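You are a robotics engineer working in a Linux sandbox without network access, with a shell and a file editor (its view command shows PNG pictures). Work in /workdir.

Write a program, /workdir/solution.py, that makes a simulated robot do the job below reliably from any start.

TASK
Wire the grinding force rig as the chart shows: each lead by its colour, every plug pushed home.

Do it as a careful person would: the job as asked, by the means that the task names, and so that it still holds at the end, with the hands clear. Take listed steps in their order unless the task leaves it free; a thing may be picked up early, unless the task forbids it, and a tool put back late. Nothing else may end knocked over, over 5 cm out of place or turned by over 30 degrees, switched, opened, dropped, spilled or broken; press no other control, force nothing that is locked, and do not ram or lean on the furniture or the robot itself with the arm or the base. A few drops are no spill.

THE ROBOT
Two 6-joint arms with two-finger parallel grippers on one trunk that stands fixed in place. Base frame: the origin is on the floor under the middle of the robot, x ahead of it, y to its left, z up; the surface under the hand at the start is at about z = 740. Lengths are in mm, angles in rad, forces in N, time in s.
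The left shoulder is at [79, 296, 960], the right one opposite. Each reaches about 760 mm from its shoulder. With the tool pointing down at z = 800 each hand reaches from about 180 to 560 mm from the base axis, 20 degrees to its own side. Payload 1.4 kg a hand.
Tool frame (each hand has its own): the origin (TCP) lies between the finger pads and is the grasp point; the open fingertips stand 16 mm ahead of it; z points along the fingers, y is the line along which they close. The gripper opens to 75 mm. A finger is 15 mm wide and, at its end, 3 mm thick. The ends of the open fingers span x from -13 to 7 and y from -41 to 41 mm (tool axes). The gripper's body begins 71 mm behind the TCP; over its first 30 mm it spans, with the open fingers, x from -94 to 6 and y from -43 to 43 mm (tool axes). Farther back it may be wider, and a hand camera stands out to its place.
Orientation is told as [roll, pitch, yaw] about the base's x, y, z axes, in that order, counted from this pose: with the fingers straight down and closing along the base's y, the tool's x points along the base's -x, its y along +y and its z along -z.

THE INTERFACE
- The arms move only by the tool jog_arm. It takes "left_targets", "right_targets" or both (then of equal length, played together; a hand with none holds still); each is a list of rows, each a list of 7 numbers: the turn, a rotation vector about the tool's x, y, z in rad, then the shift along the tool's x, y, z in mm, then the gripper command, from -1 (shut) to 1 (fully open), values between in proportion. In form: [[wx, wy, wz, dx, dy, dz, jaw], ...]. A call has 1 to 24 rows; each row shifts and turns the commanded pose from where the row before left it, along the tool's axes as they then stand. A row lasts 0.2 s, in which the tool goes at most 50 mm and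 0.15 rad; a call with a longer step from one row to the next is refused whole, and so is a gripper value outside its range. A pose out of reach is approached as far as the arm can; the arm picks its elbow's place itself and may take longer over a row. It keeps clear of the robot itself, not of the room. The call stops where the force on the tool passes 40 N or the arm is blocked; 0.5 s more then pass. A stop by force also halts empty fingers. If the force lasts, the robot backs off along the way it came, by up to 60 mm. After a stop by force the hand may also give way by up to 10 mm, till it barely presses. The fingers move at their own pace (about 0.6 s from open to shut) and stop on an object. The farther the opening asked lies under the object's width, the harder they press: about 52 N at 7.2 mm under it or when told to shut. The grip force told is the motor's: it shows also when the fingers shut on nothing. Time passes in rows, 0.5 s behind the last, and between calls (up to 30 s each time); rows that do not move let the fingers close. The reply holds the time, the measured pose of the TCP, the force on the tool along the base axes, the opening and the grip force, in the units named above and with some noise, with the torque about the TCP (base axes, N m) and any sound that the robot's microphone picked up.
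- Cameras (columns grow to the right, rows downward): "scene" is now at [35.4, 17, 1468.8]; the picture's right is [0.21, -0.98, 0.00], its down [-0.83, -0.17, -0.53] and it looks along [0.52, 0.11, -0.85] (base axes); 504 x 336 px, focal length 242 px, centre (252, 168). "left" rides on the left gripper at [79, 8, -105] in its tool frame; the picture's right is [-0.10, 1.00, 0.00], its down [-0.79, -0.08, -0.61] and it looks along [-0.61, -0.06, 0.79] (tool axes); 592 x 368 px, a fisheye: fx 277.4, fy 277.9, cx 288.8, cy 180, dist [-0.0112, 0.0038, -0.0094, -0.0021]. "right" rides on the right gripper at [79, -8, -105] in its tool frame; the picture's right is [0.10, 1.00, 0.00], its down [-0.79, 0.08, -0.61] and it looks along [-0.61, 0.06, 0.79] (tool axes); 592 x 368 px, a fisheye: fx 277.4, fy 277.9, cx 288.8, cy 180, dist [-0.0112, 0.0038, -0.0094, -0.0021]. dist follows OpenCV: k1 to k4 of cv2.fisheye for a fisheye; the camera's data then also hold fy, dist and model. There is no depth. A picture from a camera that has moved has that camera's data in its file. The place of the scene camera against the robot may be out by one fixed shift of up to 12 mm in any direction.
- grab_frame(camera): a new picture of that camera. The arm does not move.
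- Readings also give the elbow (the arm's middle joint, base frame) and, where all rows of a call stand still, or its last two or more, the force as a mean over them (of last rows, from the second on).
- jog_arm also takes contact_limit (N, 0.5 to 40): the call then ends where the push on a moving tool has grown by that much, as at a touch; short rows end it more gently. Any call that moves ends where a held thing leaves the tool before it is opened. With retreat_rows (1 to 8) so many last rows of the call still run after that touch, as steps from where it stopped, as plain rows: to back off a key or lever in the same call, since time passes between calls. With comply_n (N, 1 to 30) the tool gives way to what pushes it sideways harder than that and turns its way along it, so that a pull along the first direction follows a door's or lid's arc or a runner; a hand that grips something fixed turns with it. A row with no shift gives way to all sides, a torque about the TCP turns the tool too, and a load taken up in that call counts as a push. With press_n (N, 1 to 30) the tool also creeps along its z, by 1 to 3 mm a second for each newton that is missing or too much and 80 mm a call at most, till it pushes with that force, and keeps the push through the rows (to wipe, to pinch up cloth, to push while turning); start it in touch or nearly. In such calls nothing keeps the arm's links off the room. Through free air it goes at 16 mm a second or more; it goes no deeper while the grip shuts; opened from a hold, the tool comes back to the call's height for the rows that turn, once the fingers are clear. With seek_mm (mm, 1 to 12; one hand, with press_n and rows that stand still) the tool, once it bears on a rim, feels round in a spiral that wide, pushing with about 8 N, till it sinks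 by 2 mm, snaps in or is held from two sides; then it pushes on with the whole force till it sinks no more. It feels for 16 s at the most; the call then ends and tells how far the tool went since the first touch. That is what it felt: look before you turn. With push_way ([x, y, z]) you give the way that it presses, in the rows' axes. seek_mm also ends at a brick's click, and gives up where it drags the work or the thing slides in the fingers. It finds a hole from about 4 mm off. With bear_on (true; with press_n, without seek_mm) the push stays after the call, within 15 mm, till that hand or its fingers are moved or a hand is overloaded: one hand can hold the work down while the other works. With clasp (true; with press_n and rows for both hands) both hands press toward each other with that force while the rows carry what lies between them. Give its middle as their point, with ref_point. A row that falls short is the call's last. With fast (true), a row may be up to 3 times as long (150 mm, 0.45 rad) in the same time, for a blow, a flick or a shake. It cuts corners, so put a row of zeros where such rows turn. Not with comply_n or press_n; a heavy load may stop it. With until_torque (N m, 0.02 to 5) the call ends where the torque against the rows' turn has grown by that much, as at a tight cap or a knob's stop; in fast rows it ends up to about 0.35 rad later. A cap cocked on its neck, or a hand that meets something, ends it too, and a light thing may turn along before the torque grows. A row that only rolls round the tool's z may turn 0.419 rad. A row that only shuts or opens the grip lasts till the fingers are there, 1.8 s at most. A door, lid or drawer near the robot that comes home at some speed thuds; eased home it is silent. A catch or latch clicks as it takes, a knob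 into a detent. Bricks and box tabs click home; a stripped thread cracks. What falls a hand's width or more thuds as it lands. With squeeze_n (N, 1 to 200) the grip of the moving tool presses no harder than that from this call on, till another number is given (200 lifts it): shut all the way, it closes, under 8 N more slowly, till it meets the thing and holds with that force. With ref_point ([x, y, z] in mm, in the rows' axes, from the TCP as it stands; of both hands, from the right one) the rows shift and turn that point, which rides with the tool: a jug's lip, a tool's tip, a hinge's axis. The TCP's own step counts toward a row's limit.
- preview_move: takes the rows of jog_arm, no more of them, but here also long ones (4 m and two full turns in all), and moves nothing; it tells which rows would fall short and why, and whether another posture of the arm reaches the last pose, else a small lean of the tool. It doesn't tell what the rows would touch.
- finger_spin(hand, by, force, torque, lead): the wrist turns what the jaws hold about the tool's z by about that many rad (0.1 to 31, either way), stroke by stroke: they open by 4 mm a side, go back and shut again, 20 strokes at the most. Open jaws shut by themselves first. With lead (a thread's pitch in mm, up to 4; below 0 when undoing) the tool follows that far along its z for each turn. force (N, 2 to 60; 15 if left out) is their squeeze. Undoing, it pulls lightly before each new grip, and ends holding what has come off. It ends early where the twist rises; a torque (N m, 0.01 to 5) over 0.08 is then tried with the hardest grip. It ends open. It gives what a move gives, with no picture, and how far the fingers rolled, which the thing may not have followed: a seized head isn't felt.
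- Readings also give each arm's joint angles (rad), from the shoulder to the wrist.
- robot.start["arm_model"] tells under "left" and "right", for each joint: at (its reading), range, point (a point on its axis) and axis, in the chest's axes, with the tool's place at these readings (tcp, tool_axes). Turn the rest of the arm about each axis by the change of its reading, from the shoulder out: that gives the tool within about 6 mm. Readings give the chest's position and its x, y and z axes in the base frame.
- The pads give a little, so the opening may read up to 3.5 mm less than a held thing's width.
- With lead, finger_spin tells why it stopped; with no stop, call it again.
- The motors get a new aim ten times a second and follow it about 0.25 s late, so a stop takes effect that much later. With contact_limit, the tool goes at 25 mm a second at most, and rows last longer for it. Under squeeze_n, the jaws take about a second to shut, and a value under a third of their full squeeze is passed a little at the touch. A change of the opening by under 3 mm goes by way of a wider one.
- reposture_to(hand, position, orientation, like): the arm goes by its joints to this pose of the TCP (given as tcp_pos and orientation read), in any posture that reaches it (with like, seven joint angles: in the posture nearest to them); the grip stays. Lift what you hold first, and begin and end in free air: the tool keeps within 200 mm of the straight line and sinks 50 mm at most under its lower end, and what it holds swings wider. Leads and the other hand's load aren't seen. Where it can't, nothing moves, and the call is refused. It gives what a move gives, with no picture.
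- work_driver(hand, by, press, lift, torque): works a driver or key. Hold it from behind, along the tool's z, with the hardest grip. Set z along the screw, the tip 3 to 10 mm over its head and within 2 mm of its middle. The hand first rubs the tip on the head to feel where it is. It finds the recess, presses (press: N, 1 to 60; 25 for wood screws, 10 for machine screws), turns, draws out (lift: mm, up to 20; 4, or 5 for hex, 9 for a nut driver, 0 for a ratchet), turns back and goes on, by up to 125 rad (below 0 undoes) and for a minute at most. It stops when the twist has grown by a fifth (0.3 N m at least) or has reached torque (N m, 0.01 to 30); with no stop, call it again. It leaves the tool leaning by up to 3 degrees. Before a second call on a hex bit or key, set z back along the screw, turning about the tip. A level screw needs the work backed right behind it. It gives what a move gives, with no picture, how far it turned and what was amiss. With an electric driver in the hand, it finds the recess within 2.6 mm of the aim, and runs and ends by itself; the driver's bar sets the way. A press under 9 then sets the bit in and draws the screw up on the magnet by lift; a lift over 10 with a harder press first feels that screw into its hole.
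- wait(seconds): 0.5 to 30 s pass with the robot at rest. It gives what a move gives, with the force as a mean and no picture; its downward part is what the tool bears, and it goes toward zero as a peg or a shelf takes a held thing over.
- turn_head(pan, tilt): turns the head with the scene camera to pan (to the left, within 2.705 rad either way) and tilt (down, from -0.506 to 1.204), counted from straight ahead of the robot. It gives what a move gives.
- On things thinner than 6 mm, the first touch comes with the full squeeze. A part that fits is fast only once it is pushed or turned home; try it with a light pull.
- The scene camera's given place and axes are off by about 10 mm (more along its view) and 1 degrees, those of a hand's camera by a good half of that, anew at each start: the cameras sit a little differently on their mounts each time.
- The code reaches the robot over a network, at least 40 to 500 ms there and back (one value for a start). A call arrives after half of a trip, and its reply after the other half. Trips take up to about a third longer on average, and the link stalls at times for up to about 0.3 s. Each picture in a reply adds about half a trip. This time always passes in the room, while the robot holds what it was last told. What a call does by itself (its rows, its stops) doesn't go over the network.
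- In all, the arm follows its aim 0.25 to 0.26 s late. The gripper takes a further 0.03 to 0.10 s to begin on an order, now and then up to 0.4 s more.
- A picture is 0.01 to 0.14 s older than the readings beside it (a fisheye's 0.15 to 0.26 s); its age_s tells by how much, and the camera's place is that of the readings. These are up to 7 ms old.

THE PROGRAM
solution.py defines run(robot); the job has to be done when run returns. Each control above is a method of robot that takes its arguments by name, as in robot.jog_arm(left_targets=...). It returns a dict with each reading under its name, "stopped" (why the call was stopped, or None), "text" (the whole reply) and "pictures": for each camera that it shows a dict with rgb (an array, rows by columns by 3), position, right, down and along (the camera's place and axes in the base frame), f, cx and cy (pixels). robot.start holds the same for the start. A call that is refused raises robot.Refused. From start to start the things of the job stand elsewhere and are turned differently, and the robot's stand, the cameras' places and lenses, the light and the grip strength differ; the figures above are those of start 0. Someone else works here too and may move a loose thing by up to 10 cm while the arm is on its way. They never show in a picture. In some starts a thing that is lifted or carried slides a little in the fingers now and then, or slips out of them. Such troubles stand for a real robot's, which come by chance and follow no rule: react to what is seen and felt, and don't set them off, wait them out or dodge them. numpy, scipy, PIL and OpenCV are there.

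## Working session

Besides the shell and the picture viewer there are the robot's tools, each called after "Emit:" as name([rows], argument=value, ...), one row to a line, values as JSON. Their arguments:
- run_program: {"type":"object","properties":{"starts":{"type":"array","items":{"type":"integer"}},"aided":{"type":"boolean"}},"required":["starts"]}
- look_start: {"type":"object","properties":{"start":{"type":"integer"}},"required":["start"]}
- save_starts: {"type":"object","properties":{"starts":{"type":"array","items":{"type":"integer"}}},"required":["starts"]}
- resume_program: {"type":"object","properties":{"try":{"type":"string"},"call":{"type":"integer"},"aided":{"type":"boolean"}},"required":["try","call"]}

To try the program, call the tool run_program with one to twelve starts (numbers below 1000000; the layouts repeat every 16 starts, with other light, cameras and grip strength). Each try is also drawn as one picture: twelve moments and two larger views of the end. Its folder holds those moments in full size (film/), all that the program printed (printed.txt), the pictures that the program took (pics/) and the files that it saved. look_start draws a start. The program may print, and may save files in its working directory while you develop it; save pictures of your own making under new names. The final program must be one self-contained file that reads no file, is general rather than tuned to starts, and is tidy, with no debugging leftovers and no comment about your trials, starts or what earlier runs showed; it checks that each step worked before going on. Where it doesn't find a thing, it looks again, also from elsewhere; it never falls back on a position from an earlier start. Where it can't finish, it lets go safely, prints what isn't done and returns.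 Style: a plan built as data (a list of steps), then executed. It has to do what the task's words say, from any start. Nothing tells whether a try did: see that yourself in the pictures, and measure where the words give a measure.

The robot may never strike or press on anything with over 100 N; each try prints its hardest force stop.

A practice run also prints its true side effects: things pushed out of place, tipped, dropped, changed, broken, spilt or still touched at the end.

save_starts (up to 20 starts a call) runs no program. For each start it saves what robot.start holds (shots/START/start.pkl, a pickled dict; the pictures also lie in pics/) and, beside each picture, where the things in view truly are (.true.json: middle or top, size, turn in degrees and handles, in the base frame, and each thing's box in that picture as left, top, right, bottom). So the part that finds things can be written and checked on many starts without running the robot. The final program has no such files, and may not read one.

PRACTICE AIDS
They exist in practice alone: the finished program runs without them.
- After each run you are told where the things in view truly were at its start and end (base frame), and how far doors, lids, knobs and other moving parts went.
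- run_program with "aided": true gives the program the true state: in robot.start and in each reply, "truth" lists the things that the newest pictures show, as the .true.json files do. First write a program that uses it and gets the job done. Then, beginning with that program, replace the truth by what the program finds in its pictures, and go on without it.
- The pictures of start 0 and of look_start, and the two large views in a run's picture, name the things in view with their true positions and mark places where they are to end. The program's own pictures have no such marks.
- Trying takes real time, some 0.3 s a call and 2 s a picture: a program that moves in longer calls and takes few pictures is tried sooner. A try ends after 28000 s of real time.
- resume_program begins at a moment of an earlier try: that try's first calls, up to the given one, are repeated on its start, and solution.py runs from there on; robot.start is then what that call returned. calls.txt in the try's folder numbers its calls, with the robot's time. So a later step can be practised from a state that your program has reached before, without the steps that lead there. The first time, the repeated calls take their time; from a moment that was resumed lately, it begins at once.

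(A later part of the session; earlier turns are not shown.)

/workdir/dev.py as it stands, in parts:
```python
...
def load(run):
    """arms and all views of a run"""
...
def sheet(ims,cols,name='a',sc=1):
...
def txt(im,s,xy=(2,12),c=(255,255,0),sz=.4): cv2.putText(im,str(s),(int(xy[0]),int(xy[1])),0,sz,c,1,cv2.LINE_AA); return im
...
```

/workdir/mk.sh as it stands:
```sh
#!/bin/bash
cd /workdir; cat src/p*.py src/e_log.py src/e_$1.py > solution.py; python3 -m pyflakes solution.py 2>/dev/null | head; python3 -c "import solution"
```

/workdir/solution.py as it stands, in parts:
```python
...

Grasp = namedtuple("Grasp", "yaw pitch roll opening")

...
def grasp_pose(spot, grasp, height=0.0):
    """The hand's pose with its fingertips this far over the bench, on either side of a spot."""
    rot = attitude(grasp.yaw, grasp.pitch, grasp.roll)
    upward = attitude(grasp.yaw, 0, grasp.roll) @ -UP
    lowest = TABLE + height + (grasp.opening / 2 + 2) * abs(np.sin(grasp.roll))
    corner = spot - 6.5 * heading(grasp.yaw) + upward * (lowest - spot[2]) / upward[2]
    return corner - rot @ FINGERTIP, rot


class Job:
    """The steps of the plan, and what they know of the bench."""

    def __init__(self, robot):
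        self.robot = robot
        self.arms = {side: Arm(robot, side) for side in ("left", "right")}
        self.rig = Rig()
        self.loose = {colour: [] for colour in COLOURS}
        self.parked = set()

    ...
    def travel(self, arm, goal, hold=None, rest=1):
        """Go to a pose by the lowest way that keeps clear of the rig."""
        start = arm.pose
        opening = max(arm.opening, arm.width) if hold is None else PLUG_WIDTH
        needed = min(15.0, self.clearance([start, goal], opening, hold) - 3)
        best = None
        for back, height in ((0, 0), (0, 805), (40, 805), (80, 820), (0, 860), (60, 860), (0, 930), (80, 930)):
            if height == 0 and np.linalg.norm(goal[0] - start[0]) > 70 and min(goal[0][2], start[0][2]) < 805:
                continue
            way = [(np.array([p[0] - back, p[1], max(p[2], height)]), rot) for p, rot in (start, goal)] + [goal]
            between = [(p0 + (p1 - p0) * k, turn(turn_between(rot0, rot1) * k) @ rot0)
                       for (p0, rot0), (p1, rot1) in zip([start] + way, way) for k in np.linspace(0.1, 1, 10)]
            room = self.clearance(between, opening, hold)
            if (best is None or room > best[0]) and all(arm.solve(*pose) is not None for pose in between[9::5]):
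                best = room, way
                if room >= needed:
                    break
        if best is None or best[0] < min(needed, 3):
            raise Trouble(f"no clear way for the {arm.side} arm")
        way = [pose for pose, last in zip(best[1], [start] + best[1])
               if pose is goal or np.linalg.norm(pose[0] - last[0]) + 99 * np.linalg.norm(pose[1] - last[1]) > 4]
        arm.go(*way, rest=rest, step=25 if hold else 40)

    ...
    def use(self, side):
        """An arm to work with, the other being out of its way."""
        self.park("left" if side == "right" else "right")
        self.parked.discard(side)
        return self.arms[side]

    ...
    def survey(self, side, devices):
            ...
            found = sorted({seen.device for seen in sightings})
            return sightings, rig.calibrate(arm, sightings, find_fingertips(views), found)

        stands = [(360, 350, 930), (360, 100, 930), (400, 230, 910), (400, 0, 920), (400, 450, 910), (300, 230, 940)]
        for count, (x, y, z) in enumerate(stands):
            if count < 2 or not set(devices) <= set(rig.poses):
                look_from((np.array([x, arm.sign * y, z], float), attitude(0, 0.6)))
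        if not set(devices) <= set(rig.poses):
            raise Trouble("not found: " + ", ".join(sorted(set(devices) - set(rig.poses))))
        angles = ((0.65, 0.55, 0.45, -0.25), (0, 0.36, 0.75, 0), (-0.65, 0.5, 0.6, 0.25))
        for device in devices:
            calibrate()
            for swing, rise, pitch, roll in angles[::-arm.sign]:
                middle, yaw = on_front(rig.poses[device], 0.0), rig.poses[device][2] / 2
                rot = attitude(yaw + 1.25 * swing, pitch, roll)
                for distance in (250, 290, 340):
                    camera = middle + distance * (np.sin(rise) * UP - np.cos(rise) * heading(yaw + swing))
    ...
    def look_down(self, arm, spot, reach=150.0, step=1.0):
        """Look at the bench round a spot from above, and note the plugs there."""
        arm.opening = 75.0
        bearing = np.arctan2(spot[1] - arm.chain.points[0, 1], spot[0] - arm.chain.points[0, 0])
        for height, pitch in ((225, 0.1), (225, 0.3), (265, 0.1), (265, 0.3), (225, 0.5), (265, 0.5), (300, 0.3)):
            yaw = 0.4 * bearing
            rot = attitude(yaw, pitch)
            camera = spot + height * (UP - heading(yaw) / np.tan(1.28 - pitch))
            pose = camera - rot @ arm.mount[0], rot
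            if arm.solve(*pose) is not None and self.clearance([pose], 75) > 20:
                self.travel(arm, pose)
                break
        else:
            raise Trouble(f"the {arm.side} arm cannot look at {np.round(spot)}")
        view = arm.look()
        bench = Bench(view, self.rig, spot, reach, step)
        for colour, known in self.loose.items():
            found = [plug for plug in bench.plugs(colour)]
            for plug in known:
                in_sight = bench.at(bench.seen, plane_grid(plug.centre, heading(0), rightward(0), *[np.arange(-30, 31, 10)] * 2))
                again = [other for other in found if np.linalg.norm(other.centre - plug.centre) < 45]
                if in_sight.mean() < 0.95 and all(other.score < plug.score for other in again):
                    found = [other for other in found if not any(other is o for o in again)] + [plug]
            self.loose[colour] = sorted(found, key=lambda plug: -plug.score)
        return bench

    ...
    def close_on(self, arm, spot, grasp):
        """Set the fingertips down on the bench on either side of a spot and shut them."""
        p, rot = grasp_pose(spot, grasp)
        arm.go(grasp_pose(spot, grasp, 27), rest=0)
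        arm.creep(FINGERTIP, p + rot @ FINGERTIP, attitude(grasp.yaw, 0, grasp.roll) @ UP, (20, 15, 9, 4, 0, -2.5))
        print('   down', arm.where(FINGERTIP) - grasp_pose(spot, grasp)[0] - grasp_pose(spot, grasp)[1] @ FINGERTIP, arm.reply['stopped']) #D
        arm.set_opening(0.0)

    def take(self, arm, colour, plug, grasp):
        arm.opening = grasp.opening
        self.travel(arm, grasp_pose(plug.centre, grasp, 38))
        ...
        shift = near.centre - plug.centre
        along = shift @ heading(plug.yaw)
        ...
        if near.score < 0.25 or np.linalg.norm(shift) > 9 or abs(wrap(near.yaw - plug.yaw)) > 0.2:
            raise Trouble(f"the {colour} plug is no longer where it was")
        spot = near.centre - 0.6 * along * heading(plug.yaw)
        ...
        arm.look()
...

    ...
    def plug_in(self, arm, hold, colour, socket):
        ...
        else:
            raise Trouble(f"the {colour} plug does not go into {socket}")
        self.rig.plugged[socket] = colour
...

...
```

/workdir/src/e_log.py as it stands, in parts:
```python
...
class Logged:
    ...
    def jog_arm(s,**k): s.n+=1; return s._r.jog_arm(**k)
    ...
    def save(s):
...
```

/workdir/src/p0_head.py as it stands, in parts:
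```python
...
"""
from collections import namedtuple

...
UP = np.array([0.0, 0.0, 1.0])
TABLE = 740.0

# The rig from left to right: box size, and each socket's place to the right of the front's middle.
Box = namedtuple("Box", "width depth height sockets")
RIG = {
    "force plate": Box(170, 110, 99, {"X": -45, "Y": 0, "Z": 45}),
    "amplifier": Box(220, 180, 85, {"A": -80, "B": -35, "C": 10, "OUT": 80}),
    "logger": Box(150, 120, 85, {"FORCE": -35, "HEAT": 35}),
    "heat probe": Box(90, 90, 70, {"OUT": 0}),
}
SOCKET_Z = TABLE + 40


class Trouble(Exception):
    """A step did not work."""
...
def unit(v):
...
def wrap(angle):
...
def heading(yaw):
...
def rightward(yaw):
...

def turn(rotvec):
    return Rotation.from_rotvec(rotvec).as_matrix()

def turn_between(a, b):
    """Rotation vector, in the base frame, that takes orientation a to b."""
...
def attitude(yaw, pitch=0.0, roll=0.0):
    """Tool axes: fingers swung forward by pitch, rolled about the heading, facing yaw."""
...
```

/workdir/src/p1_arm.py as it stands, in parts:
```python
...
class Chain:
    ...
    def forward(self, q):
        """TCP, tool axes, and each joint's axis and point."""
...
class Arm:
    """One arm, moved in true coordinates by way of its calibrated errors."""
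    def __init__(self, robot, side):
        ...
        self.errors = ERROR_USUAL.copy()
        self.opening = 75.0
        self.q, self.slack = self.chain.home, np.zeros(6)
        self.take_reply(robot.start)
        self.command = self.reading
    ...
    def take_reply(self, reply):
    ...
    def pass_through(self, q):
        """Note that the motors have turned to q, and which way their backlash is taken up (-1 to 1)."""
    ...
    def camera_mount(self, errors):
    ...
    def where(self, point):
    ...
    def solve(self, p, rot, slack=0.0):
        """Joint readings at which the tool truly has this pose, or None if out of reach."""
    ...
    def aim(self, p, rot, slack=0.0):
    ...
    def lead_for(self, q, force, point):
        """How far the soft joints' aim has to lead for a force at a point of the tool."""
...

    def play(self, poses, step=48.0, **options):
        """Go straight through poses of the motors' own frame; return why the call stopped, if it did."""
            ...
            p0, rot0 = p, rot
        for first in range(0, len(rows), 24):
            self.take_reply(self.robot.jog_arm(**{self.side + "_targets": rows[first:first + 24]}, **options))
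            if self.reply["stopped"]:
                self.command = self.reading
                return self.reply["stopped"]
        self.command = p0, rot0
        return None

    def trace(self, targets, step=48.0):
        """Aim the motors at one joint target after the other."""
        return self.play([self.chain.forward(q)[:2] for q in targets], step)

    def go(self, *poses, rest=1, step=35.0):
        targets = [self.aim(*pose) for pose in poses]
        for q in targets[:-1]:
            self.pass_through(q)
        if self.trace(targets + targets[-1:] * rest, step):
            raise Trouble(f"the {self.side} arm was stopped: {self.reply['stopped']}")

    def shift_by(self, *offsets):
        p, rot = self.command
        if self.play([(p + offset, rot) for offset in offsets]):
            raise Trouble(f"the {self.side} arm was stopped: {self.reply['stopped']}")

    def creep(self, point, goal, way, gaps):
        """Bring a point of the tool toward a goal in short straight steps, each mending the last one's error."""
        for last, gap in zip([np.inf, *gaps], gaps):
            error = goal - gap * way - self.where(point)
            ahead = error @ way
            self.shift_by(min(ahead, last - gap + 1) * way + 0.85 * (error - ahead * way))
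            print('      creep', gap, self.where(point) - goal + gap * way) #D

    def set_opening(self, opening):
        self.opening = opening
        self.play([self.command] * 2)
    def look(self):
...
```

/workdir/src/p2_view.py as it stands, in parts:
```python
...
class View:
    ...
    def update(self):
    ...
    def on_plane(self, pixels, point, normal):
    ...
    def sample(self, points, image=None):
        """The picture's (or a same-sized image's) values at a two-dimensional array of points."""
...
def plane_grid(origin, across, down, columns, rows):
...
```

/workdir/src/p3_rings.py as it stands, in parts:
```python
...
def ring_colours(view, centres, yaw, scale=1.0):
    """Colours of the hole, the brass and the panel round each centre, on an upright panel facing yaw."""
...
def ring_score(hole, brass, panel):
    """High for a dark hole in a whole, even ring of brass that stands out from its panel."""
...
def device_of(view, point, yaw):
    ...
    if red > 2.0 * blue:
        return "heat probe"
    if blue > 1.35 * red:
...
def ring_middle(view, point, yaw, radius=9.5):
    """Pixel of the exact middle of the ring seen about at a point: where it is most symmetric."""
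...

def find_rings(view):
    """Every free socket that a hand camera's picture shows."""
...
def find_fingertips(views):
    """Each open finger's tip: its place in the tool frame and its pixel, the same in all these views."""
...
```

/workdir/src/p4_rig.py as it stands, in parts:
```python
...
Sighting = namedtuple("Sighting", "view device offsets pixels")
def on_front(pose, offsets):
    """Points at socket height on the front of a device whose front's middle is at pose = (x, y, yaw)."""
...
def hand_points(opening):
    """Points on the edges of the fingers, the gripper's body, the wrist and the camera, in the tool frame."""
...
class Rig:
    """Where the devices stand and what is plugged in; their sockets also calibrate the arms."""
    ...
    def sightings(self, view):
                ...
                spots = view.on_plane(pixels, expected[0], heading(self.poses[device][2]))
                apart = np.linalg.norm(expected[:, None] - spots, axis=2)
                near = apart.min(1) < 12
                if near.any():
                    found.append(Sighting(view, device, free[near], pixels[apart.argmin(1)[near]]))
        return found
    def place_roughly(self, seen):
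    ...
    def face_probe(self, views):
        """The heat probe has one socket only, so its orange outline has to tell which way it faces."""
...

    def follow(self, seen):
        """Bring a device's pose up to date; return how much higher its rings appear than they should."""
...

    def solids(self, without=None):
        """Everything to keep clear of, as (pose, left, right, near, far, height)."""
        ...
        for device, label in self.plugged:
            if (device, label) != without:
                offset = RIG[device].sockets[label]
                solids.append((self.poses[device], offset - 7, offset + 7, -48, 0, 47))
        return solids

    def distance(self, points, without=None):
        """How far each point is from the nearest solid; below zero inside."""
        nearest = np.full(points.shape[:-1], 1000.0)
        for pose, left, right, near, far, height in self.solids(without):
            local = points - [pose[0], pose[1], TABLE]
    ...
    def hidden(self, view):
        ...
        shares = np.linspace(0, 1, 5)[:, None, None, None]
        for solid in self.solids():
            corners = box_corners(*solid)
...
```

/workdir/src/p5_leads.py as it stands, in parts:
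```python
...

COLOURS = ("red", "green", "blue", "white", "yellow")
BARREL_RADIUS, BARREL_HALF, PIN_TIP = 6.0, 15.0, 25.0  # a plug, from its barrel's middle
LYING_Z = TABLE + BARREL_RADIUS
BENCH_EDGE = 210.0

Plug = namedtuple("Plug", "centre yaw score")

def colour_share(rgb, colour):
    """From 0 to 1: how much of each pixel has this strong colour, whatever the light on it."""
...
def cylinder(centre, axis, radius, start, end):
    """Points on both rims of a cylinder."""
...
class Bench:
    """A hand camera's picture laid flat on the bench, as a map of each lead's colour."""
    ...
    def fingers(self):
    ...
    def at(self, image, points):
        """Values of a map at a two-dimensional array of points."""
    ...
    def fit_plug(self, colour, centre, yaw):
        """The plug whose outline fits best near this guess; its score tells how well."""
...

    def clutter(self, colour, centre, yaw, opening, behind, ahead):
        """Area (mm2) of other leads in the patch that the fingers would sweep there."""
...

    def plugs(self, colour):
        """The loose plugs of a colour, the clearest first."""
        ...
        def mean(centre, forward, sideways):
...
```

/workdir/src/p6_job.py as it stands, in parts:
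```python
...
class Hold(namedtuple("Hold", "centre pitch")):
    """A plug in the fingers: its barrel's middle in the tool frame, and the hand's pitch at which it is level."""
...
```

View /workdir/v/a.png

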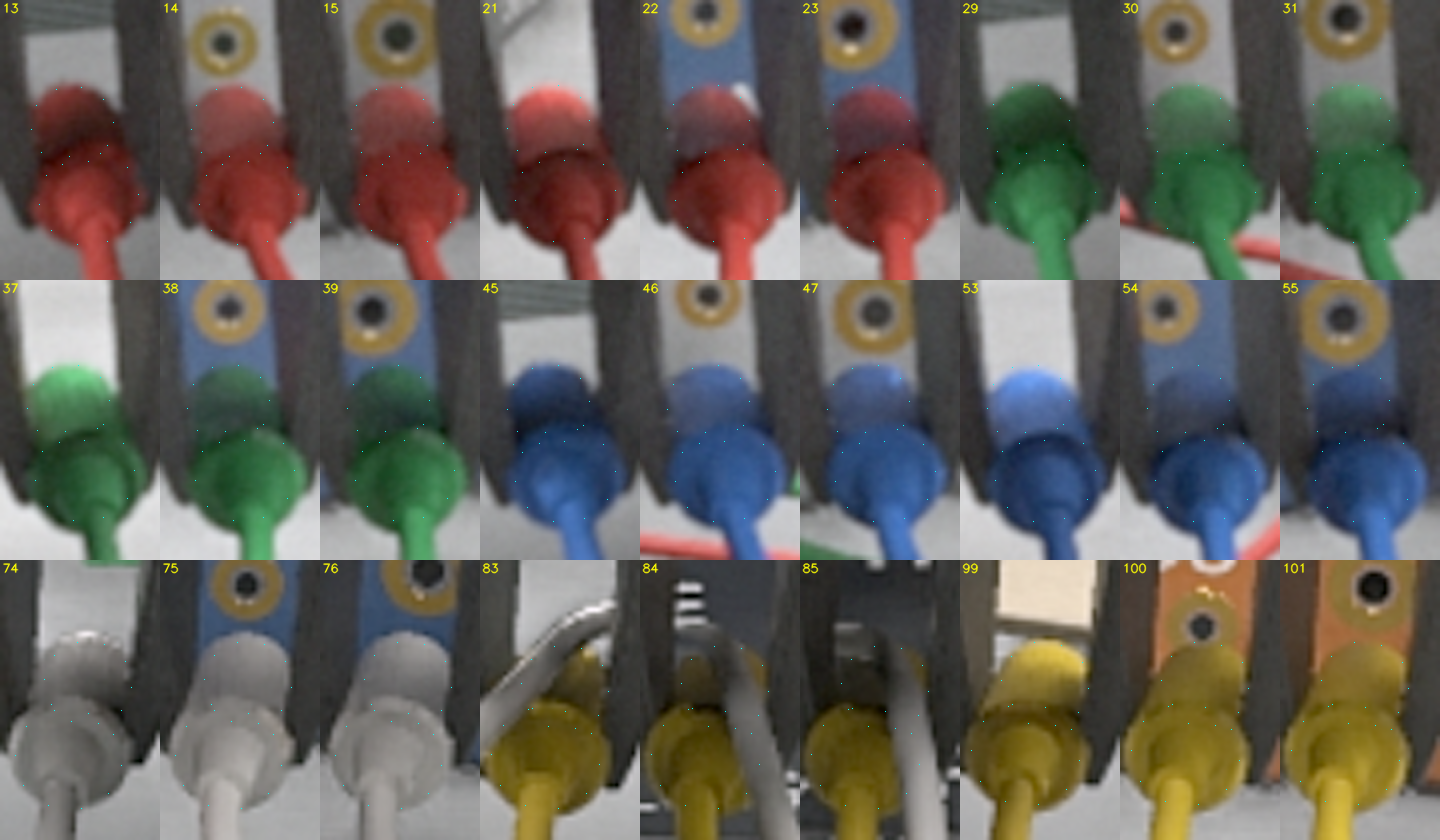

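```bash
cd /workdir && cat > t_h2.py <<'EOF'
from dev import *
def rim_scores(view,hold,along,radius,angles,shifts):
    place,axes=view.arm.camera_mount(view.arm.errors)
    upward=attitude(0,hold.pitch)[2]
    spokes=np.cos(angles)[:,None]*upward+np.sin(angles)[:,None]*[0,1,0]
    centres=hold.centre+along*hold.axis+shifts[:,None,None]*upward
    inner,outer=(np.log(view.sample(view.place+((centres+r*spokes-place)@axes)@view.axes.T)+15) for r in(radius-0.8,radius+0.8))
    d=inner-outer
    d=d+1.0*(d-d.mean(-1,keepdims=True))
    return np.sort(np.linalg.norm(d,axis=-1),1)[:,:len(angles)*2//3].mean(1), np.linalg.norm(d.mean(1),axis=-1)
run='026_start1'
arms,V=load(run)
ex=pickle.load(open(f'runs/{run}/extra.pkl','rb'))
for e in ex:
    if e[0] in arms: arms[e[0]].errors=e[1]
n=0;sh=np.arange(-7,7.01,.25);ims=[]
for e in ex:
    if e[0]=='hold': h=Hold(*e[3]); col=e[2]; n=0
    elif e[0]!='aim': continue
    n+=1
    if n>3: continue
    v=V[e[1]]
    f=rim_scores(v,h,15,6,np.linspace(-0.9,0.9,13),sh); r=rim_scores(v,h,-15,7,np.pi+np.r_[np.linspace(-1.1,-.3,8),np.linspace(.3,1.1,8)],sh)
    im=np.full((150,230,3),255,np.uint8)
    for c,s in(((255,0,0),f[0]),((255,150,150),f[1]),((0,0,255),r[0]),((150,150,255),r[1])):
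        cv2.polylines(im,[np.c_[115+sh*16,148-s*70].astype(np.int32)],False,c)
    cv2.line(im,(115,0),(115,150),(0,0,0)); ims.append(txt(im,f'{e[1]} {col}',c=(0,0,0)))
    print(e[1],col,[(sh[s.argmax()],round(float(s.max()),2)) for s in(*f,*r)])
sheet(ims,6)
EOF
python t_h2.py | sed 's/np.float64//g'
```

```text
13 red [((0.0), 1.43), ((0.0), 1.57), ((0.75), 1.46), ((1.0), 1.63)]
14 red [((0.0), 1.0), ((0.0), 1.07), ((1.0), 1.58), ((1.0), 1.86)]
15 red [((0.0), 0.82), ((0.0), 0.89), ((1.0), 1.42), ((1.0), 1.68)]
21 red [((-0.5), 1.22), ((-0.75), 1.35), ((0.25), 2.3), ((0.25), 2.54)]
22 red [((-0.5), 0.98), ((-0.5), 1.06), ((0.0), 1.99), ((0.0), 2.23)]
23 red [((-0.5), 1.11), ((-0.5), 1.15), ((0.0), 1.72), ((0.0), 1.98)]
29 green [((0.0), 1.18), ((0.0), 1.29), ((0.75), 1.19), ((1.0), 1.34)]
30 green [((0.0), 0.76), ((0.0), 0.8), ((1.0), 1.25), ((0.75), 1.42)]
31 green [((0.0), 0.59), ((0.0), 0.61), ((1.0), 1.47), ((1.0), 1.75)]
37 green [((-0.25), 0.99), ((-0.25), 1.07), ((-0.5), 1.94), ((-0.25), 2.22)]
38 green [((-0.25), 0.68), ((-0.25), 0.73), ((-0.5), 1.65), ((-0.5), 1.92)]
39 green [((-0.25), 0.7), ((-0.25), 0.76), ((-0.5), 1.37), ((-0.5), 1.68)]
45 blue [((0.0), 1.42), ((0.0), 1.5), ((0.25), 1.37), ((0.5), 1.5)]
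46 blue [((0.0), 0.84), ((0.0), 0.92), ((0.25), 1.58), ((0.25), 1.8)]
47 blue [((0.25), 0.85), ((0.25), 0.88), ((0.25), 1.5), ((0.25), 1.7)]
53 blue [((-1.0), 1.03), ((-1.0), 1.07), ((-0.75), 2.03), ((-0.75), 2.19)]
54 blue [((4.75), 0.28), ((4.25), 0.56), ((-0.75), 1.71), ((-0.75), 1.92)]
55 blue [((-1.0), 0.45), ((0.25), 0.68), ((-1.0), 1.38), ((-0.75), 1.59)]
74 white [((0.25), 0.37), ((0.25), 0.55), ((1.25), 0.77), ((1.0), 1.01)]
75 white [((1.25), 1.18), ((1.25), 1.31), ((0.75), 0.52), ((0.75), 0.59)]
76 white [((1.5), 1.34), ((1.25), 1.49), ((0.75), 0.4), ((0.75), 0.42)]
83 yellow [((0.0), 0.74), ((-0.25), 0.84), ((0.5), 2.22), ((0.5), 2.4)]
84 yellow [((-1.5), 0.36), ((0.5), 0.34), ((0.5), 1.0), ((0.5), 1.21)]
85 yellow [((-1.25), 0.35), ((-2.0), 0.29), ((0.25), 0.97), ((0.5), 1.0)]
99 yellow [((0.25), 1.37), ((0.25), 1.25), ((0.5), 2.24), ((0.5), 2.47)]
100 yellow [((0.25), 0.56), ((3.5), 0.6), ((0.5), 1.76), ((0.5), 1.96)]
101 yellow [((0.0), 0.33), ((5.75), 0.66), ((0.5), 1.62), ((0.5), 1.78)]
```

View /workdir/v/a.png

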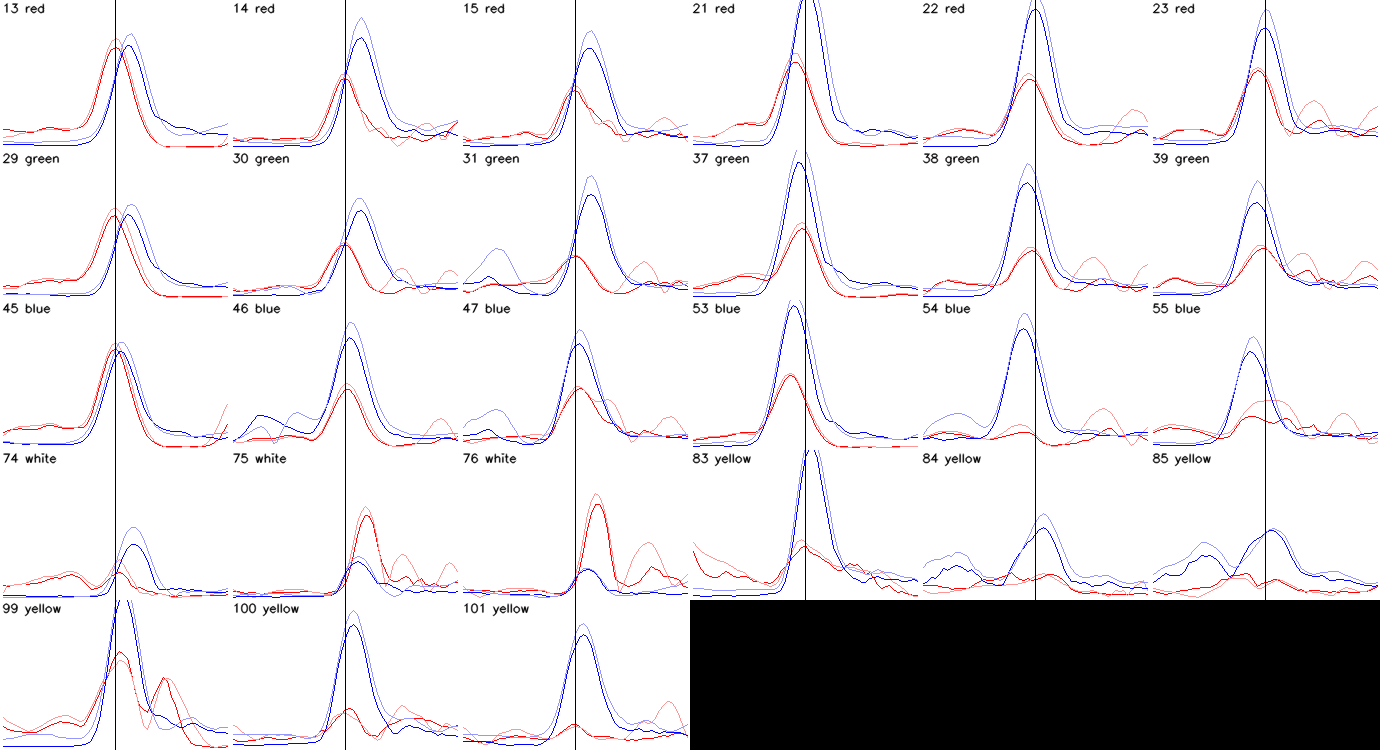

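```bash
cd /workdir && cp -r src src_v1 && python - <<'EOF'
s=open('src/p0_head.py').read()
s=s.replace('''# The rig from left to right''','''# The chart: each lead's two sockets, the left one first.
CHART = {
    "red": (("force plate", "X"), ("amplifier", "B")),
    "green": (("force plate", "Y"), ("amplifier", "C")),
    "blue": (("force plate", "Z"), ("amplifier", "A")),
    "white": (("amplifier", "OUT"), ("logger", "FORCE")),
    "yellow": (("logger", "HEAT"), ("heat probe", "OUT")),
}

# The rig from left to right''')
s=s.replace('''SOCKET_Z = TABLE + 40
''','''SOCKET_Z = TABLE + 40
DEVICES_OF = {"left": ("force plate", "amplifier"), "right": ("heat probe", "logger", "amplifier")}
''')
s=s.replace('''def turn(rotvec):''','''def bearing(v):
    return np.arctan2(v[..., 1], v[..., 0])


def apart(a, b):
    """Distance seen from above."""
    return np.linalg.norm(a[..., :2] - b[..., :2], axis=-1)


def turn(rotvec):''')
open('src/p0_head.py','w').write(s)

s=open('src/p1_arm.py').read()
s=s.replace('''        for first in range(0, len(rows), 24):
            self.take_reply(self.robot.jog_arm(**{self.side + "_targets": rows[first:first + 24]}, **options))
''','''        for first in range(0, len(rows), 24):
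            self.take_reply(self.robot.jog_arm(**{self.side + "_targets": rows[first:first + 24]}))
            self.snapped |= "snap" in self.reply["text"]
            for l in self.reply["text"].split("\\n"): #D
                if "heard" in l or "stopped" in l: print("      !", self.robot.n, l) #D
''').replace("step=48.0, **options):","step=48.0):")
s=s.replace("        self.opening = 75.0\n","        self.opening = 75.0\n        self.snapped = False\n")
a=s.index('    def trace(self'); b=s.index('    def set_opening')
s=s[:a]+'''    def trace(self, targets, step=48.0):
        """Aim the motors at one joint target after the other."""
        return self.play([self.chain.forward(q)[:2] for q in targets], step)

    def go(self, *poses, rest=1, step=35.0):
        targets = [self.aim(*pose) for pose in poses]
        for q in targets[:-1]:
            self.pass_through(q)
        if self.trace(targets + targets[-1:] * rest, step):
            raise Trouble(f"the {self.side} arm was stopped: {self.reply['stopped']}")

    def creep(self, point, goal, way, gaps):
        """Bring a point of the tool toward a goal in short straight steps, each mending the last one's error.

        Returns how far the point is then short of its last aim, and how far aside of it.
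        """
        for last, gap in zip([np.inf, *gaps], gaps):
            error = goal - gap * way - self.where(point)
            ahead = error @ way
            step = min(ahead, last - gap + 1) * way + 0.85 * (error - ahead * way)
            if self.play([(self.command[0] + step * min(1.0, 25 / np.linalg.norm(step)), self.command[1])]):
                raise Trouble(f"the {self.side} arm was stopped: {self.reply['stopped']}")
        error = goal - gaps[-1] * way - self.where(point)
        return error @ way, np.linalg.norm(np.cross(error, way))

'''+s[b:]
open('src/p1_arm.py','w').write(s)

s=open('src/p3_rings.py').read()
s=s.replace('''def find_rings(view):''','''def ring_near(view, point, yaw, reach):
    """Pixel of the free ring that lies within reach of a point of its panel, or None."""
    steps = np.arange(-reach, reach + 0.1)
    centres = plane_grid(point, rightward(yaw), -UP, steps, steps).reshape(-1, 3)
    scores = ring_score(*ring_colours(view, centres, yaw))
    view.ring_score = scores.max() #D
    return ring_middle(view, centres[scores.argmax()], yaw, 6.0) if scores.max() > 0.15 else None


def find_rings(view):''')
open('src/p3_rings.py','w').write(s)

s=open('src/p4_rig.py').read()
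s=s.replace("apart = np.linalg.norm(expected[:, None] - spots, axis=2)\n                near = apart.min(1) < 12","misses = np.linalg.norm(expected[:, None] - spots, axis=2)\n                near = misses.min(1) < 12").replace("pixels[apart.argmin(1)[near]]","pixels[misses.argmin(1)[near]]")
a=s.index('    def follow(self'); b=s.index('    def solids(')
s=s[:a]+'''    def misplaced(self, seen):
        """How far these rings are from where their device is thought to stand."""
        expected = on_front(self.poses[seen.device], seen.offsets)
        rays = seen.view.rays(seen.pixels)
        return np.linalg.norm(np.cross(expected - seen.view.place, rays), axis=1).max()

    def follow(self, sightings, spread=(2.0, 2.0, 0.02)):
        """Bring a device's pose up to date from new sightings of it."""
        before = self.poses[sightings[0].device]

        def residuals(x):
            off = [seen.view.on_plane(seen.pixels, on_front(x, 0.0), heading(x[2])) - on_front(x, seen.offsets)
                   for seen in sightings]
            return np.r_[(np.vstack(off) - x[3] * UP).ravel() / 0.3, (x[:3] - before) / spread, x[3] / 0.9]

        self.poses[sightings[0].device] = least_squares(residuals, np.r_[before, 0]).x[:3]

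'''+s[b:]
s=s.replace("def solids(self, without=None):","def solids(self):").replace('''            if (device, label) != without:
                offset = RIG[device].sockets[label]
                solids.append((self.poses[device], offset - 7, offset + 7, -48, 0, 47))''','''            offset = RIG[device].sockets[label]
            solids.append((self.poses[device], offset - 7, offset + 7, -48, 0, 47))''').replace("def distance(self, points, without=None):","def distance(self, points):").replace("self.solids(without)","self.solids()")
open('src/p4_rig.py','w').write(s)

s=open('src/p5_leads.py').read()
s=s.replace('COLOURS = ("red", "green", "blue", "white", "yellow")\n','').replace('COLOURS','CHART')
a=s.index('    def clutter(self'); b=s.index('    def plugs(')
s=s[:a]+'''    def clutter(self, colour, spot, yaw, opening, radius, ahead):
        """Area (mm2) of other cables beside a part of a lead, where the fingers would catch them."""
        along, across = np.arange(-16, ahead + 1.0), np.arange(-opening / 2 - 4, opening / 2 + 4.1)
        points = plane_grid(spot, rightward(yaw), heading(yaw), across, along)
        others = np.max([self.at(self.maps[c], points) for c in CHART if c != colour], 0) * (abs(across) > radius + 1)
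        own = self.at(self.maps[colour], points) * (abs(across) > radius + 5.5)
        return (np.maximum(others, own) > 0.5).sum()

    def room(self, colour, plug, reach):
        """Map of the distance to anything but this end of the lead."""
        rows, columns = np.indices(self.seen.shape)
        column, row = self.cells(plug.centre)
        own = self.maps[colour] * (np.hypot(columns - column, rows - row) * self.step > reach)
        taken = np.max([own] + [self.maps[c] for c in CHART if c != colour], 0)
        free = (cv2.GaussianBlur(taken.astype(np.float32), (0, 0), 1.5 / self.step) < 0.35) & self.seen
        return cv2.distanceTransform(np.pad(free, 1).astype(np.uint8), cv2.DIST_L2, 3)[1:-1, 1:-1] * self.step

    def peaks(self, colour, blur, spacing):
        """Spots where a colour lies thickest, the thickest first."""
        thick = cv2.GaussianBlur(self.maps[colour].astype(np.float32), (0, 0), blur / self.step)
        cells = np.argwhere((thick > 0.42) & (thick == cv2.dilate(thick, np.ones((int(spacing / self.step),) * 2))))
        return [self.corner + np.array([column, row, 0]) * self.step
                for row, column in sorted(cells, key=lambda cell: -thick[tuple(cell)])]

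    def round_about(self, colour, spot, forward, sideways):
        """Mean of a colour over a pattern of points, for each of the pattern's turns about a spot."""
        spokes = [AHEAD * f + np.cross(AHEAD, UP) * s for f in forward for s in sideways]
        return self.at(self.maps[colour], spot + np.stack(spokes, 1)).mean(1)

    def strands(self, colour):
        """Spots along a lead's cable, each with the cable's direction there."""
        found = []
        for spot in self.peaks(colour, 2.0, 6)[:200]:
            fits = (self.round_about(colour, spot, (-12, -8, -4, 4, 8, 12), (-1, 1))
                    - self.round_about(colour, spot, (-8, 0, 8), (-5.5, 5.5)))
            if fits.max() > 0.45 and spot[0] > BENCH_EDGE:
                found.append((spot, YAWS[fits.argmax()]))
        return found

    def plugs(self, colour):
        """The loose plugs of a colour, the clearest first."""
        found = []
        for spot in self.peaks(colour, 5.5, 25)[:6]:
            fits = (self.round_about(colour, spot, (-12, -6, 6, 12), (-3, 3))
                    + self.round_about(colour, spot, (-25, -30, -35, -40), (-1, 1))
                    - self.round_about(colour, spot, (32, 37, 42), (-1, 1))
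                    - self.round_about(colour, spot, (-8, 0, 8), (-12, 12)))
            plug = self.fit_plug(colour, spot, YAWS[fits.argmax()])
            new = all(apart(plug.centre, other.centre) > 14 for other in found)
            if new and plug.score > 0.35 and plug.centre[0] > BENCH_EDGE:
                found.append(plug)
        return sorted(found, key=lambda plug: -plug.score)

    def shows(self, spot):
        steps = np.arange(-30, 31, 10)
        return self.at(self.seen, plane_grid(spot, heading(0), rightward(0), steps, steps)).mean() > 0.95


class Hold(namedtuple("Hold", "centre pitch")):
    """A plug in the fingers: its barrel's middle in the tool frame, and the hand's pitch at which it is level."""

    @property
    def axis(self):
        return attitude(0, self.pitch)[0]

    @property
    def tip(self):
        return self.centre + PIN_TIP * self.axis

    def pose(self, tip, yaw, roll=0.0, nod=0.0):
        rot = attitude(yaw, self.pitch + nod, roll)
        return tip - rot @ self.tip, rot

    def as_seen(self, view):
        """The hold that this picture shows: from the top of the barrel's front rim and the bottom of its rear rim."""
        place, axes = view.arm.camera_mount(view.arm.errors)
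        upward, shifts = attitude(0, self.pitch)[2], np.arange(-7, 7.01, 0.25)

        def edge(along, radius, angles):
            spokes = np.cos(angles)[:, None] * upward + np.sin(angles)[:, None] * [0, 1, 0]
            centres = self.centre + along * self.axis + shifts[:, None, None] * upward - place
            inner, outer = (np.log(view.sample(view.place + (centres + r * spokes) @ axes @ view.axes.T) + 15)
                            for r in (radius - 0.8, radius + 0.8))
            contrast = np.linalg.norm(2 * (inner - outer) - (inner - outer).mean(-1, keepdims=True), axis=-1)
            return np.sort(contrast, 1)[:, :len(angles) * 2 // 3].mean(1) - 0.003 * shifts ** 2

        sector = np.linspace(0.3, 1.1, 8)
        scores = (edge(BARREL_HALF, BARREL_RADIUS, np.linspace(-0.9, 0.9, 13))[:, None]
                  + edge(-BARREL_HALF, BARREL_RADIUS + 1, np.pi + np.r_[-sector, sector])
                  - 0.012 * (shifts[:, None] - shifts) ** 2)
        front, rear = shifts[list(np.unravel_index(scores.argmax(), scores.shape))]
        print('   hold', front, rear, round(scores.max(), 2)) #D
        if scores.max() < 0.45:
            raise Trouble("the plug does not sit in the fingers")
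        return Hold(self.centre + (front + rear) / 2 * upward, self.pitch - np.arctan2(front - rear, 2 * BARREL_HALF))


def seated(view, point, yaw, colour):
    """Whether this picture shows a plug of this colour in the socket at that point."""
    barrel = view.sample(plane_grid(point, rightward(yaw), -heading(yaw), np.arange(-8, 9), np.arange(8, 28, 2)))
    if colour == "white":
        share = (barrel.min(-1) > 0.75 * barrel.max(-1)) & (barrel.min(-1) > 0.8 * np.median(view.rgb))
    else:
        share = colour_share(barrel, colour) > 0.4
    ring = ring_near(view, point, yaw, 4) #D
    print('   seated', colour, round(share.mean(), 2), round(view.ring_score, 2)) #D
    return share.mean() > 0.25 and ring_near(view, point, yaw, 4) is None
'''
s=s.replace('''Plug = namedtuple(''','''YAWS = np.linspace(-np.pi, np.pi, 48, endpoint=False)
AHEAD = np.array([heading(yaw) for yaw in YAWS])

Plug = namedtuple(''').replace("BENCH_EDGE = 210.0\n\n","BENCH_EDGE = 210.0\n")
open('src/p5_leads.py','w').write(s)
EOF
cat > src/p6_job.py <<'EOF'


# ---------------------------------------------------------------- the job

FINGERTIP = np.array([5.5, 0.0, 16.0])  # the fingers' rear corner, which is lowest when they are swung forward
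PITCH = 0.65                            # swung this far, the fingers bring a plug home without meeting the panel
PLUG_WIDTH = 11.8                       # the opening read with a barrel in the fingers
DEPTH_HOME = 10.0
ROCKING = ((0, 0), (1, 0), (0, 1), (-1, 0), (0, -1), (1, 0), (0, 0), (0, 0))

Grasp = namedtuple("Grasp", "yaw pitch roll opening")
Step = namedtuple("Step", "action arguments tries")


def grasp_pose(spot, grasp, height=0.0):
    """The hand's pose with its fingertips this far over the bench, on either side of a spot."""
    rot = attitude(grasp.yaw, grasp.pitch, grasp.roll)
    upward = attitude(grasp.yaw, 0, grasp.roll) @ -UP
    lowest = TABLE + height + (grasp.opening / 2 + 2) * abs(np.sin(grasp.roll))
    corner = spot - 6.5 * heading(grasp.yaw) + upward * (lowest - spot[2]) / upward[2]
    return corner - rot @ FINGERTIP, rot


def side_for(sockets):
    return next(side for side, devices in DEVICES_OF.items() if all(device in devices for device, _ in sockets))


class Job:
    """The steps of the plan, and what they know of the bench."""

    def __init__(self, robot):
        self.robot = robot
        self.arms = {side: Arm(robot, side) for side in DEVICES_OF}
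        self.rig = Rig()
        self.loose = {colour: [] for colour in CHART}
        self.lengths = dict.fromkeys(CHART, 280.0)
        self.misses = dict.fromkeys(CHART, 0)
        self.parked, self.surveyed, self.doubtful = set(), set(), set()

    def free_sockets(self, colour):
        return [socket for socket in CHART[colour] if socket not in self.rig.plugged]

    # ------------------------------------------------------------ getting about

    def clearance(self, poses, opening, hold=None):
        points = hand_points(opening)
        if hold:
            points = np.vstack([points, hold.tip, cylinder(hold.centre, hold.axis, BARREL_RADIUS, -15, 15)[::5]])
        return self.rig.distance(np.array([p + points @ rot.T for p, rot in poses])).min()

    def travel(self, arm, goal, hold=None, rest=1):
        """Go to a pose by the lowest way that keeps clear of the rig."""
        start, laden = arm.pose, arm.opening == 0
        opening = max(arm.opening, arm.width)
        needed = min(15.0, self.clearance([start, goal], opening, hold) - 3)
        ways = [(0, 815), (40, 815), (0, 850), (40, 850)] + [(80, 830), (0, 930), (80, 930)] * (not laden)
        if apart(start[0], goal[0]) < 60 or min(start[0][2], goal[0][2]) > 815:
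            ways.insert(0, (0, 0))
        best = None
        for back, height in ways:
            way = [(np.array([p[0] - back, p[1], max(p[2], height)]), rot) for p, rot in (start, goal)] + [goal]
            between = [(p0 + (p1 - p0) * k, turn(turn_between(rot0, rot1) * k) @ rot0)
                       for (p0, rot0), (p1, rot1) in zip([start] + way, way) for k in np.linspace(0.1, 1, 10)]
            room = self.clearance(between, opening, hold)
            if (best is None or room > best[0]) and all(arm.solve(*pose) is not None for pose in between[14::5]):
                best = room, way
                if room >= needed:
                    break
        if best is None or best[0] < min(needed, 3):
            raise Trouble(f"no clear way for the {arm.side} arm")
        way = [pose for pose, last in zip(best[1], [start] + best[1])
               if pose is goal or np.linalg.norm(pose[0] - last[0]) + 99 * np.linalg.norm(pose[1] - last[1]) > 4]
        arm.go(*way, rest=rest, step=25 if laden else 40)

    def park(self, side):
        arm = self.arms[side]
        if side not in self.parked:
            self.travel(arm, (np.array([190.0, arm.sign * 550, 1000]), attitude(arm.sign * 0.9)), rest=0)
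            self.parked.add(side)

    def use(self, side):
        """An arm to work with, the other being out of its way."""
        self.park("left" if side == "right" else "right")
        self.parked.discard(side)
        return self.arms[side]

    def let_go(self, arm):
        """Lay down whatever the hand has shut on, open it and lift it."""
        if arm.opening > 0:
            return
        try:
            rot = arm.pose[1]
            spots = [np.array([*arm.where(FINGERTIP)[:2] - [back, 0], TABLE + 4]) for back in (0, 20, 40, 60, 80)]
            spot = max(spots, key=lambda spot: min(self.rig.distance(spot), 70))
            if arm.width > 2:
                self.travel(arm, (spot - rot @ FINGERTIP, rot))
        finally:
            arm.set_opening(26.0)
        p, rot = arm.pose
        arm.go((p + 40 * UP, rot), rest=0, step=15)

    # ------------------------------------------------------------ looking at the rig

    def look_at(self, arm, device, swing, rise, pitch, roll=0.0):
        """A picture of a device's front, from swing to its left and from rise above; None if out of reach."""
        middle, yaw = on_front(self.rig.poses[device], 0.0), self.rig.poses[device][2] / 2
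        rot = attitude(yaw + 1.25 * swing, pitch, roll)
        arm.opening = 75.0
        for distance in (250, 290, 340):
            camera = middle + distance * (np.sin(rise) * UP - np.cos(rise) * heading(yaw + swing))
            pose = camera - rot @ arm.mount[0], rot
            if arm.solve(*pose) is not None and self.clearance([pose], 75) > 30:
                self.travel(arm, pose)
                return arm.look()
        return None

    def scan(self, arm):
        """Pictures of the row of devices from well above, one after the other."""
        arm.opening = 75.0
        for x, y, z in (360, 350, 930), (360, 100, 930), (400, 230, 910), (400, 0, 920), (400, 450, 910), (300, 230, 940):
            self.travel(arm, (np.array([x, arm.sign * y, z], float), attitude(0, 0.6)))
            yield arm.look()

    def survey(self, side):
        """Find this arm's devices and calibrate the arm on their sockets."""
        arm, rig, devices, views = self.use(side), self.rig, DEVICES_OF[side], []

        def calibrate():
            sightings = [seen for view in views for seen in rig.sightings(view) if seen.device in rig.poses]
            if not sightings:
                raise Trouble("no socket is to be seen")
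            others = {device: pose for device, pose in rig.poses.items() if device not in devices and self.surveyed}
            misfit = rig.calibrate(arm, sightings, find_fingertips(views), sorted({seen.device for seen in sightings}))
            rig.poses.update(others)
            return sightings, misfit

        for view in self.scan(arm):
            views.append(view)
            for seen in rig.sightings(view):
                if seen.device not in rig.poses:
                    rig.place_roughly(seen)
            if len(views) > 1 and set(devices) <= set(rig.poses):
                break
        else:
            raise Trouble("not found: " + ", ".join(sorted(set(devices) - set(rig.poses))))
        for device in devices:
            calibrate()
            for angles in ((0.65, 0.55, 0.45, -0.25), (0, 0.36, 0.75, 0), (-0.65, 0.5, 0.6, 0.25))[::-arm.sign]:
                views += filter(None, [self.look_at(arm, device, *angles)])
        sightings, misfit = calibrate()
        print(side, len(views), len(sightings), np.round(np.sort(misfit)[[len(misfit)//2,-3,-2,-1]], 2), rig.poses) #D
        self.robot.extra.append((side, arm.errors.copy(), {k: v.copy() for k, v in rig.poses.items()})) #D
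        if np.median(misfit) > 1.0:
            raise Trouble(f"the {side} arm's pictures do not agree")
        if "heat probe" in devices:
            rig.face_probe([seen.view for seen in sightings if seen.device == "heat probe"])
        self.doubtful |= {seen.device for seen, off in zip(sightings, misfit) if off > 5 and seen.device in devices}
        self.surveyed.add(side)

    def relocate(self, arm, device):
        """Find a device again that may have been moved."""
        rig, before = self.rig, self.rig.poses[device]
        free = sum((device, label) not in rig.plugged for label in RIG[device].sockets)
        print('   relocate', device) #D

        def whole(view):
            return [seen for seen in rig.sightings(view) if seen.device == device and len(seen.offsets) == free]

        first = next((seen for view in self.scan(arm) for seen in whole(view)), None) if free else None
        if first:
            rig.place_roughly(first)
            views = [self.look_at(arm, device, *angles) for angles in ((0.35, 0.6, 0.5), (-0.35, 0.6, 0.5))]
            again = [seen for view in views if view for seen in whole(view) if rig.misplaced(seen) < 12]
            if not again:
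                rig.poses[device] = before
                raise Trouble(f"the {device} is not found again")
            rig.follow([first] + again, (30.0, 30.0, 0.2))
            if device == "heat probe":
                rig.face_probe([seen.view for seen in again])
        print('   moved', rig.poses[device] - before) #D
        self.doubtful.discard(device)

    def inspect(self, side):
        """Check that each plug on this arm's side still sits in its socket."""
        arm = self.use(side)
        for device in DEVICES_OF[side]:
            unseen = [socket for socket, colour in self.rig.plugged.items()
                      if socket[0] == device and side_for(CHART[colour]) == side]
            for angles in ((0, 0.7, 0.2), (0.4, 0.6, 0.35), (-0.4, 0.6, 0.35)):
                view = self.look_at(arm, device, *angles) if unseen else None
                if view:
                    unseen = [socket for socket in unseen
                              if not seated(view, *self.rig.socket(socket), self.rig.plugged[socket])]
            for socket in unseen:
                print('   UNSEATED', socket) #D
                del self.rig.plugged[socket]
                self.doubtful.add(device)

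    # ------------------------------------------------------------ looking at the leads

    def look_down(self, arm, spot, height=225):
        """Look at the bench round a spot from above, and note the plugs there."""
        arm.opening = 75.0
        outward = bearing(spot - arm.chain.points[0])
        for nearer, share, higher, pitch in product((0, 50, 100, 170), (0.4, 0.9), (0, 40, 80), (0.1, 0.3, 0.5)):
            rot = attitude(share * outward, pitch)
            camera = spot - nearer * heading(outward)
            camera += (height + higher) * (UP - heading(share * outward) / np.tan(1.28 - pitch))
            pose = camera - rot @ arm.mount[0], rot
            if self.clearance([pose], 75) > 20 and arm.solve(*pose) is not None:
                self.travel(arm, pose)
                break
        else:
            raise Trouble(f"the {arm.side} arm cannot look at {np.round(spot)}")
        view = arm.look()
        self.doubtful |= {seen.device for seen in self.rig.sightings(view)
                          if seen.device in DEVICES_OF[arm.side] and self.rig.misplaced(seen) > 10}
        bench = Bench(view, self.rig, spot, 260.0, 1.2)
        for colour, known in self.loose.items():
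            found = bench.plugs(colour) if self.free_sockets(colour) else []
            plugs = sorted(found + [plug for plug in known if not bench.shows(plug.centre)], key=lambda plug: -plug.score)
            self.loose[colour] = [plug for k, plug in enumerate(plugs)
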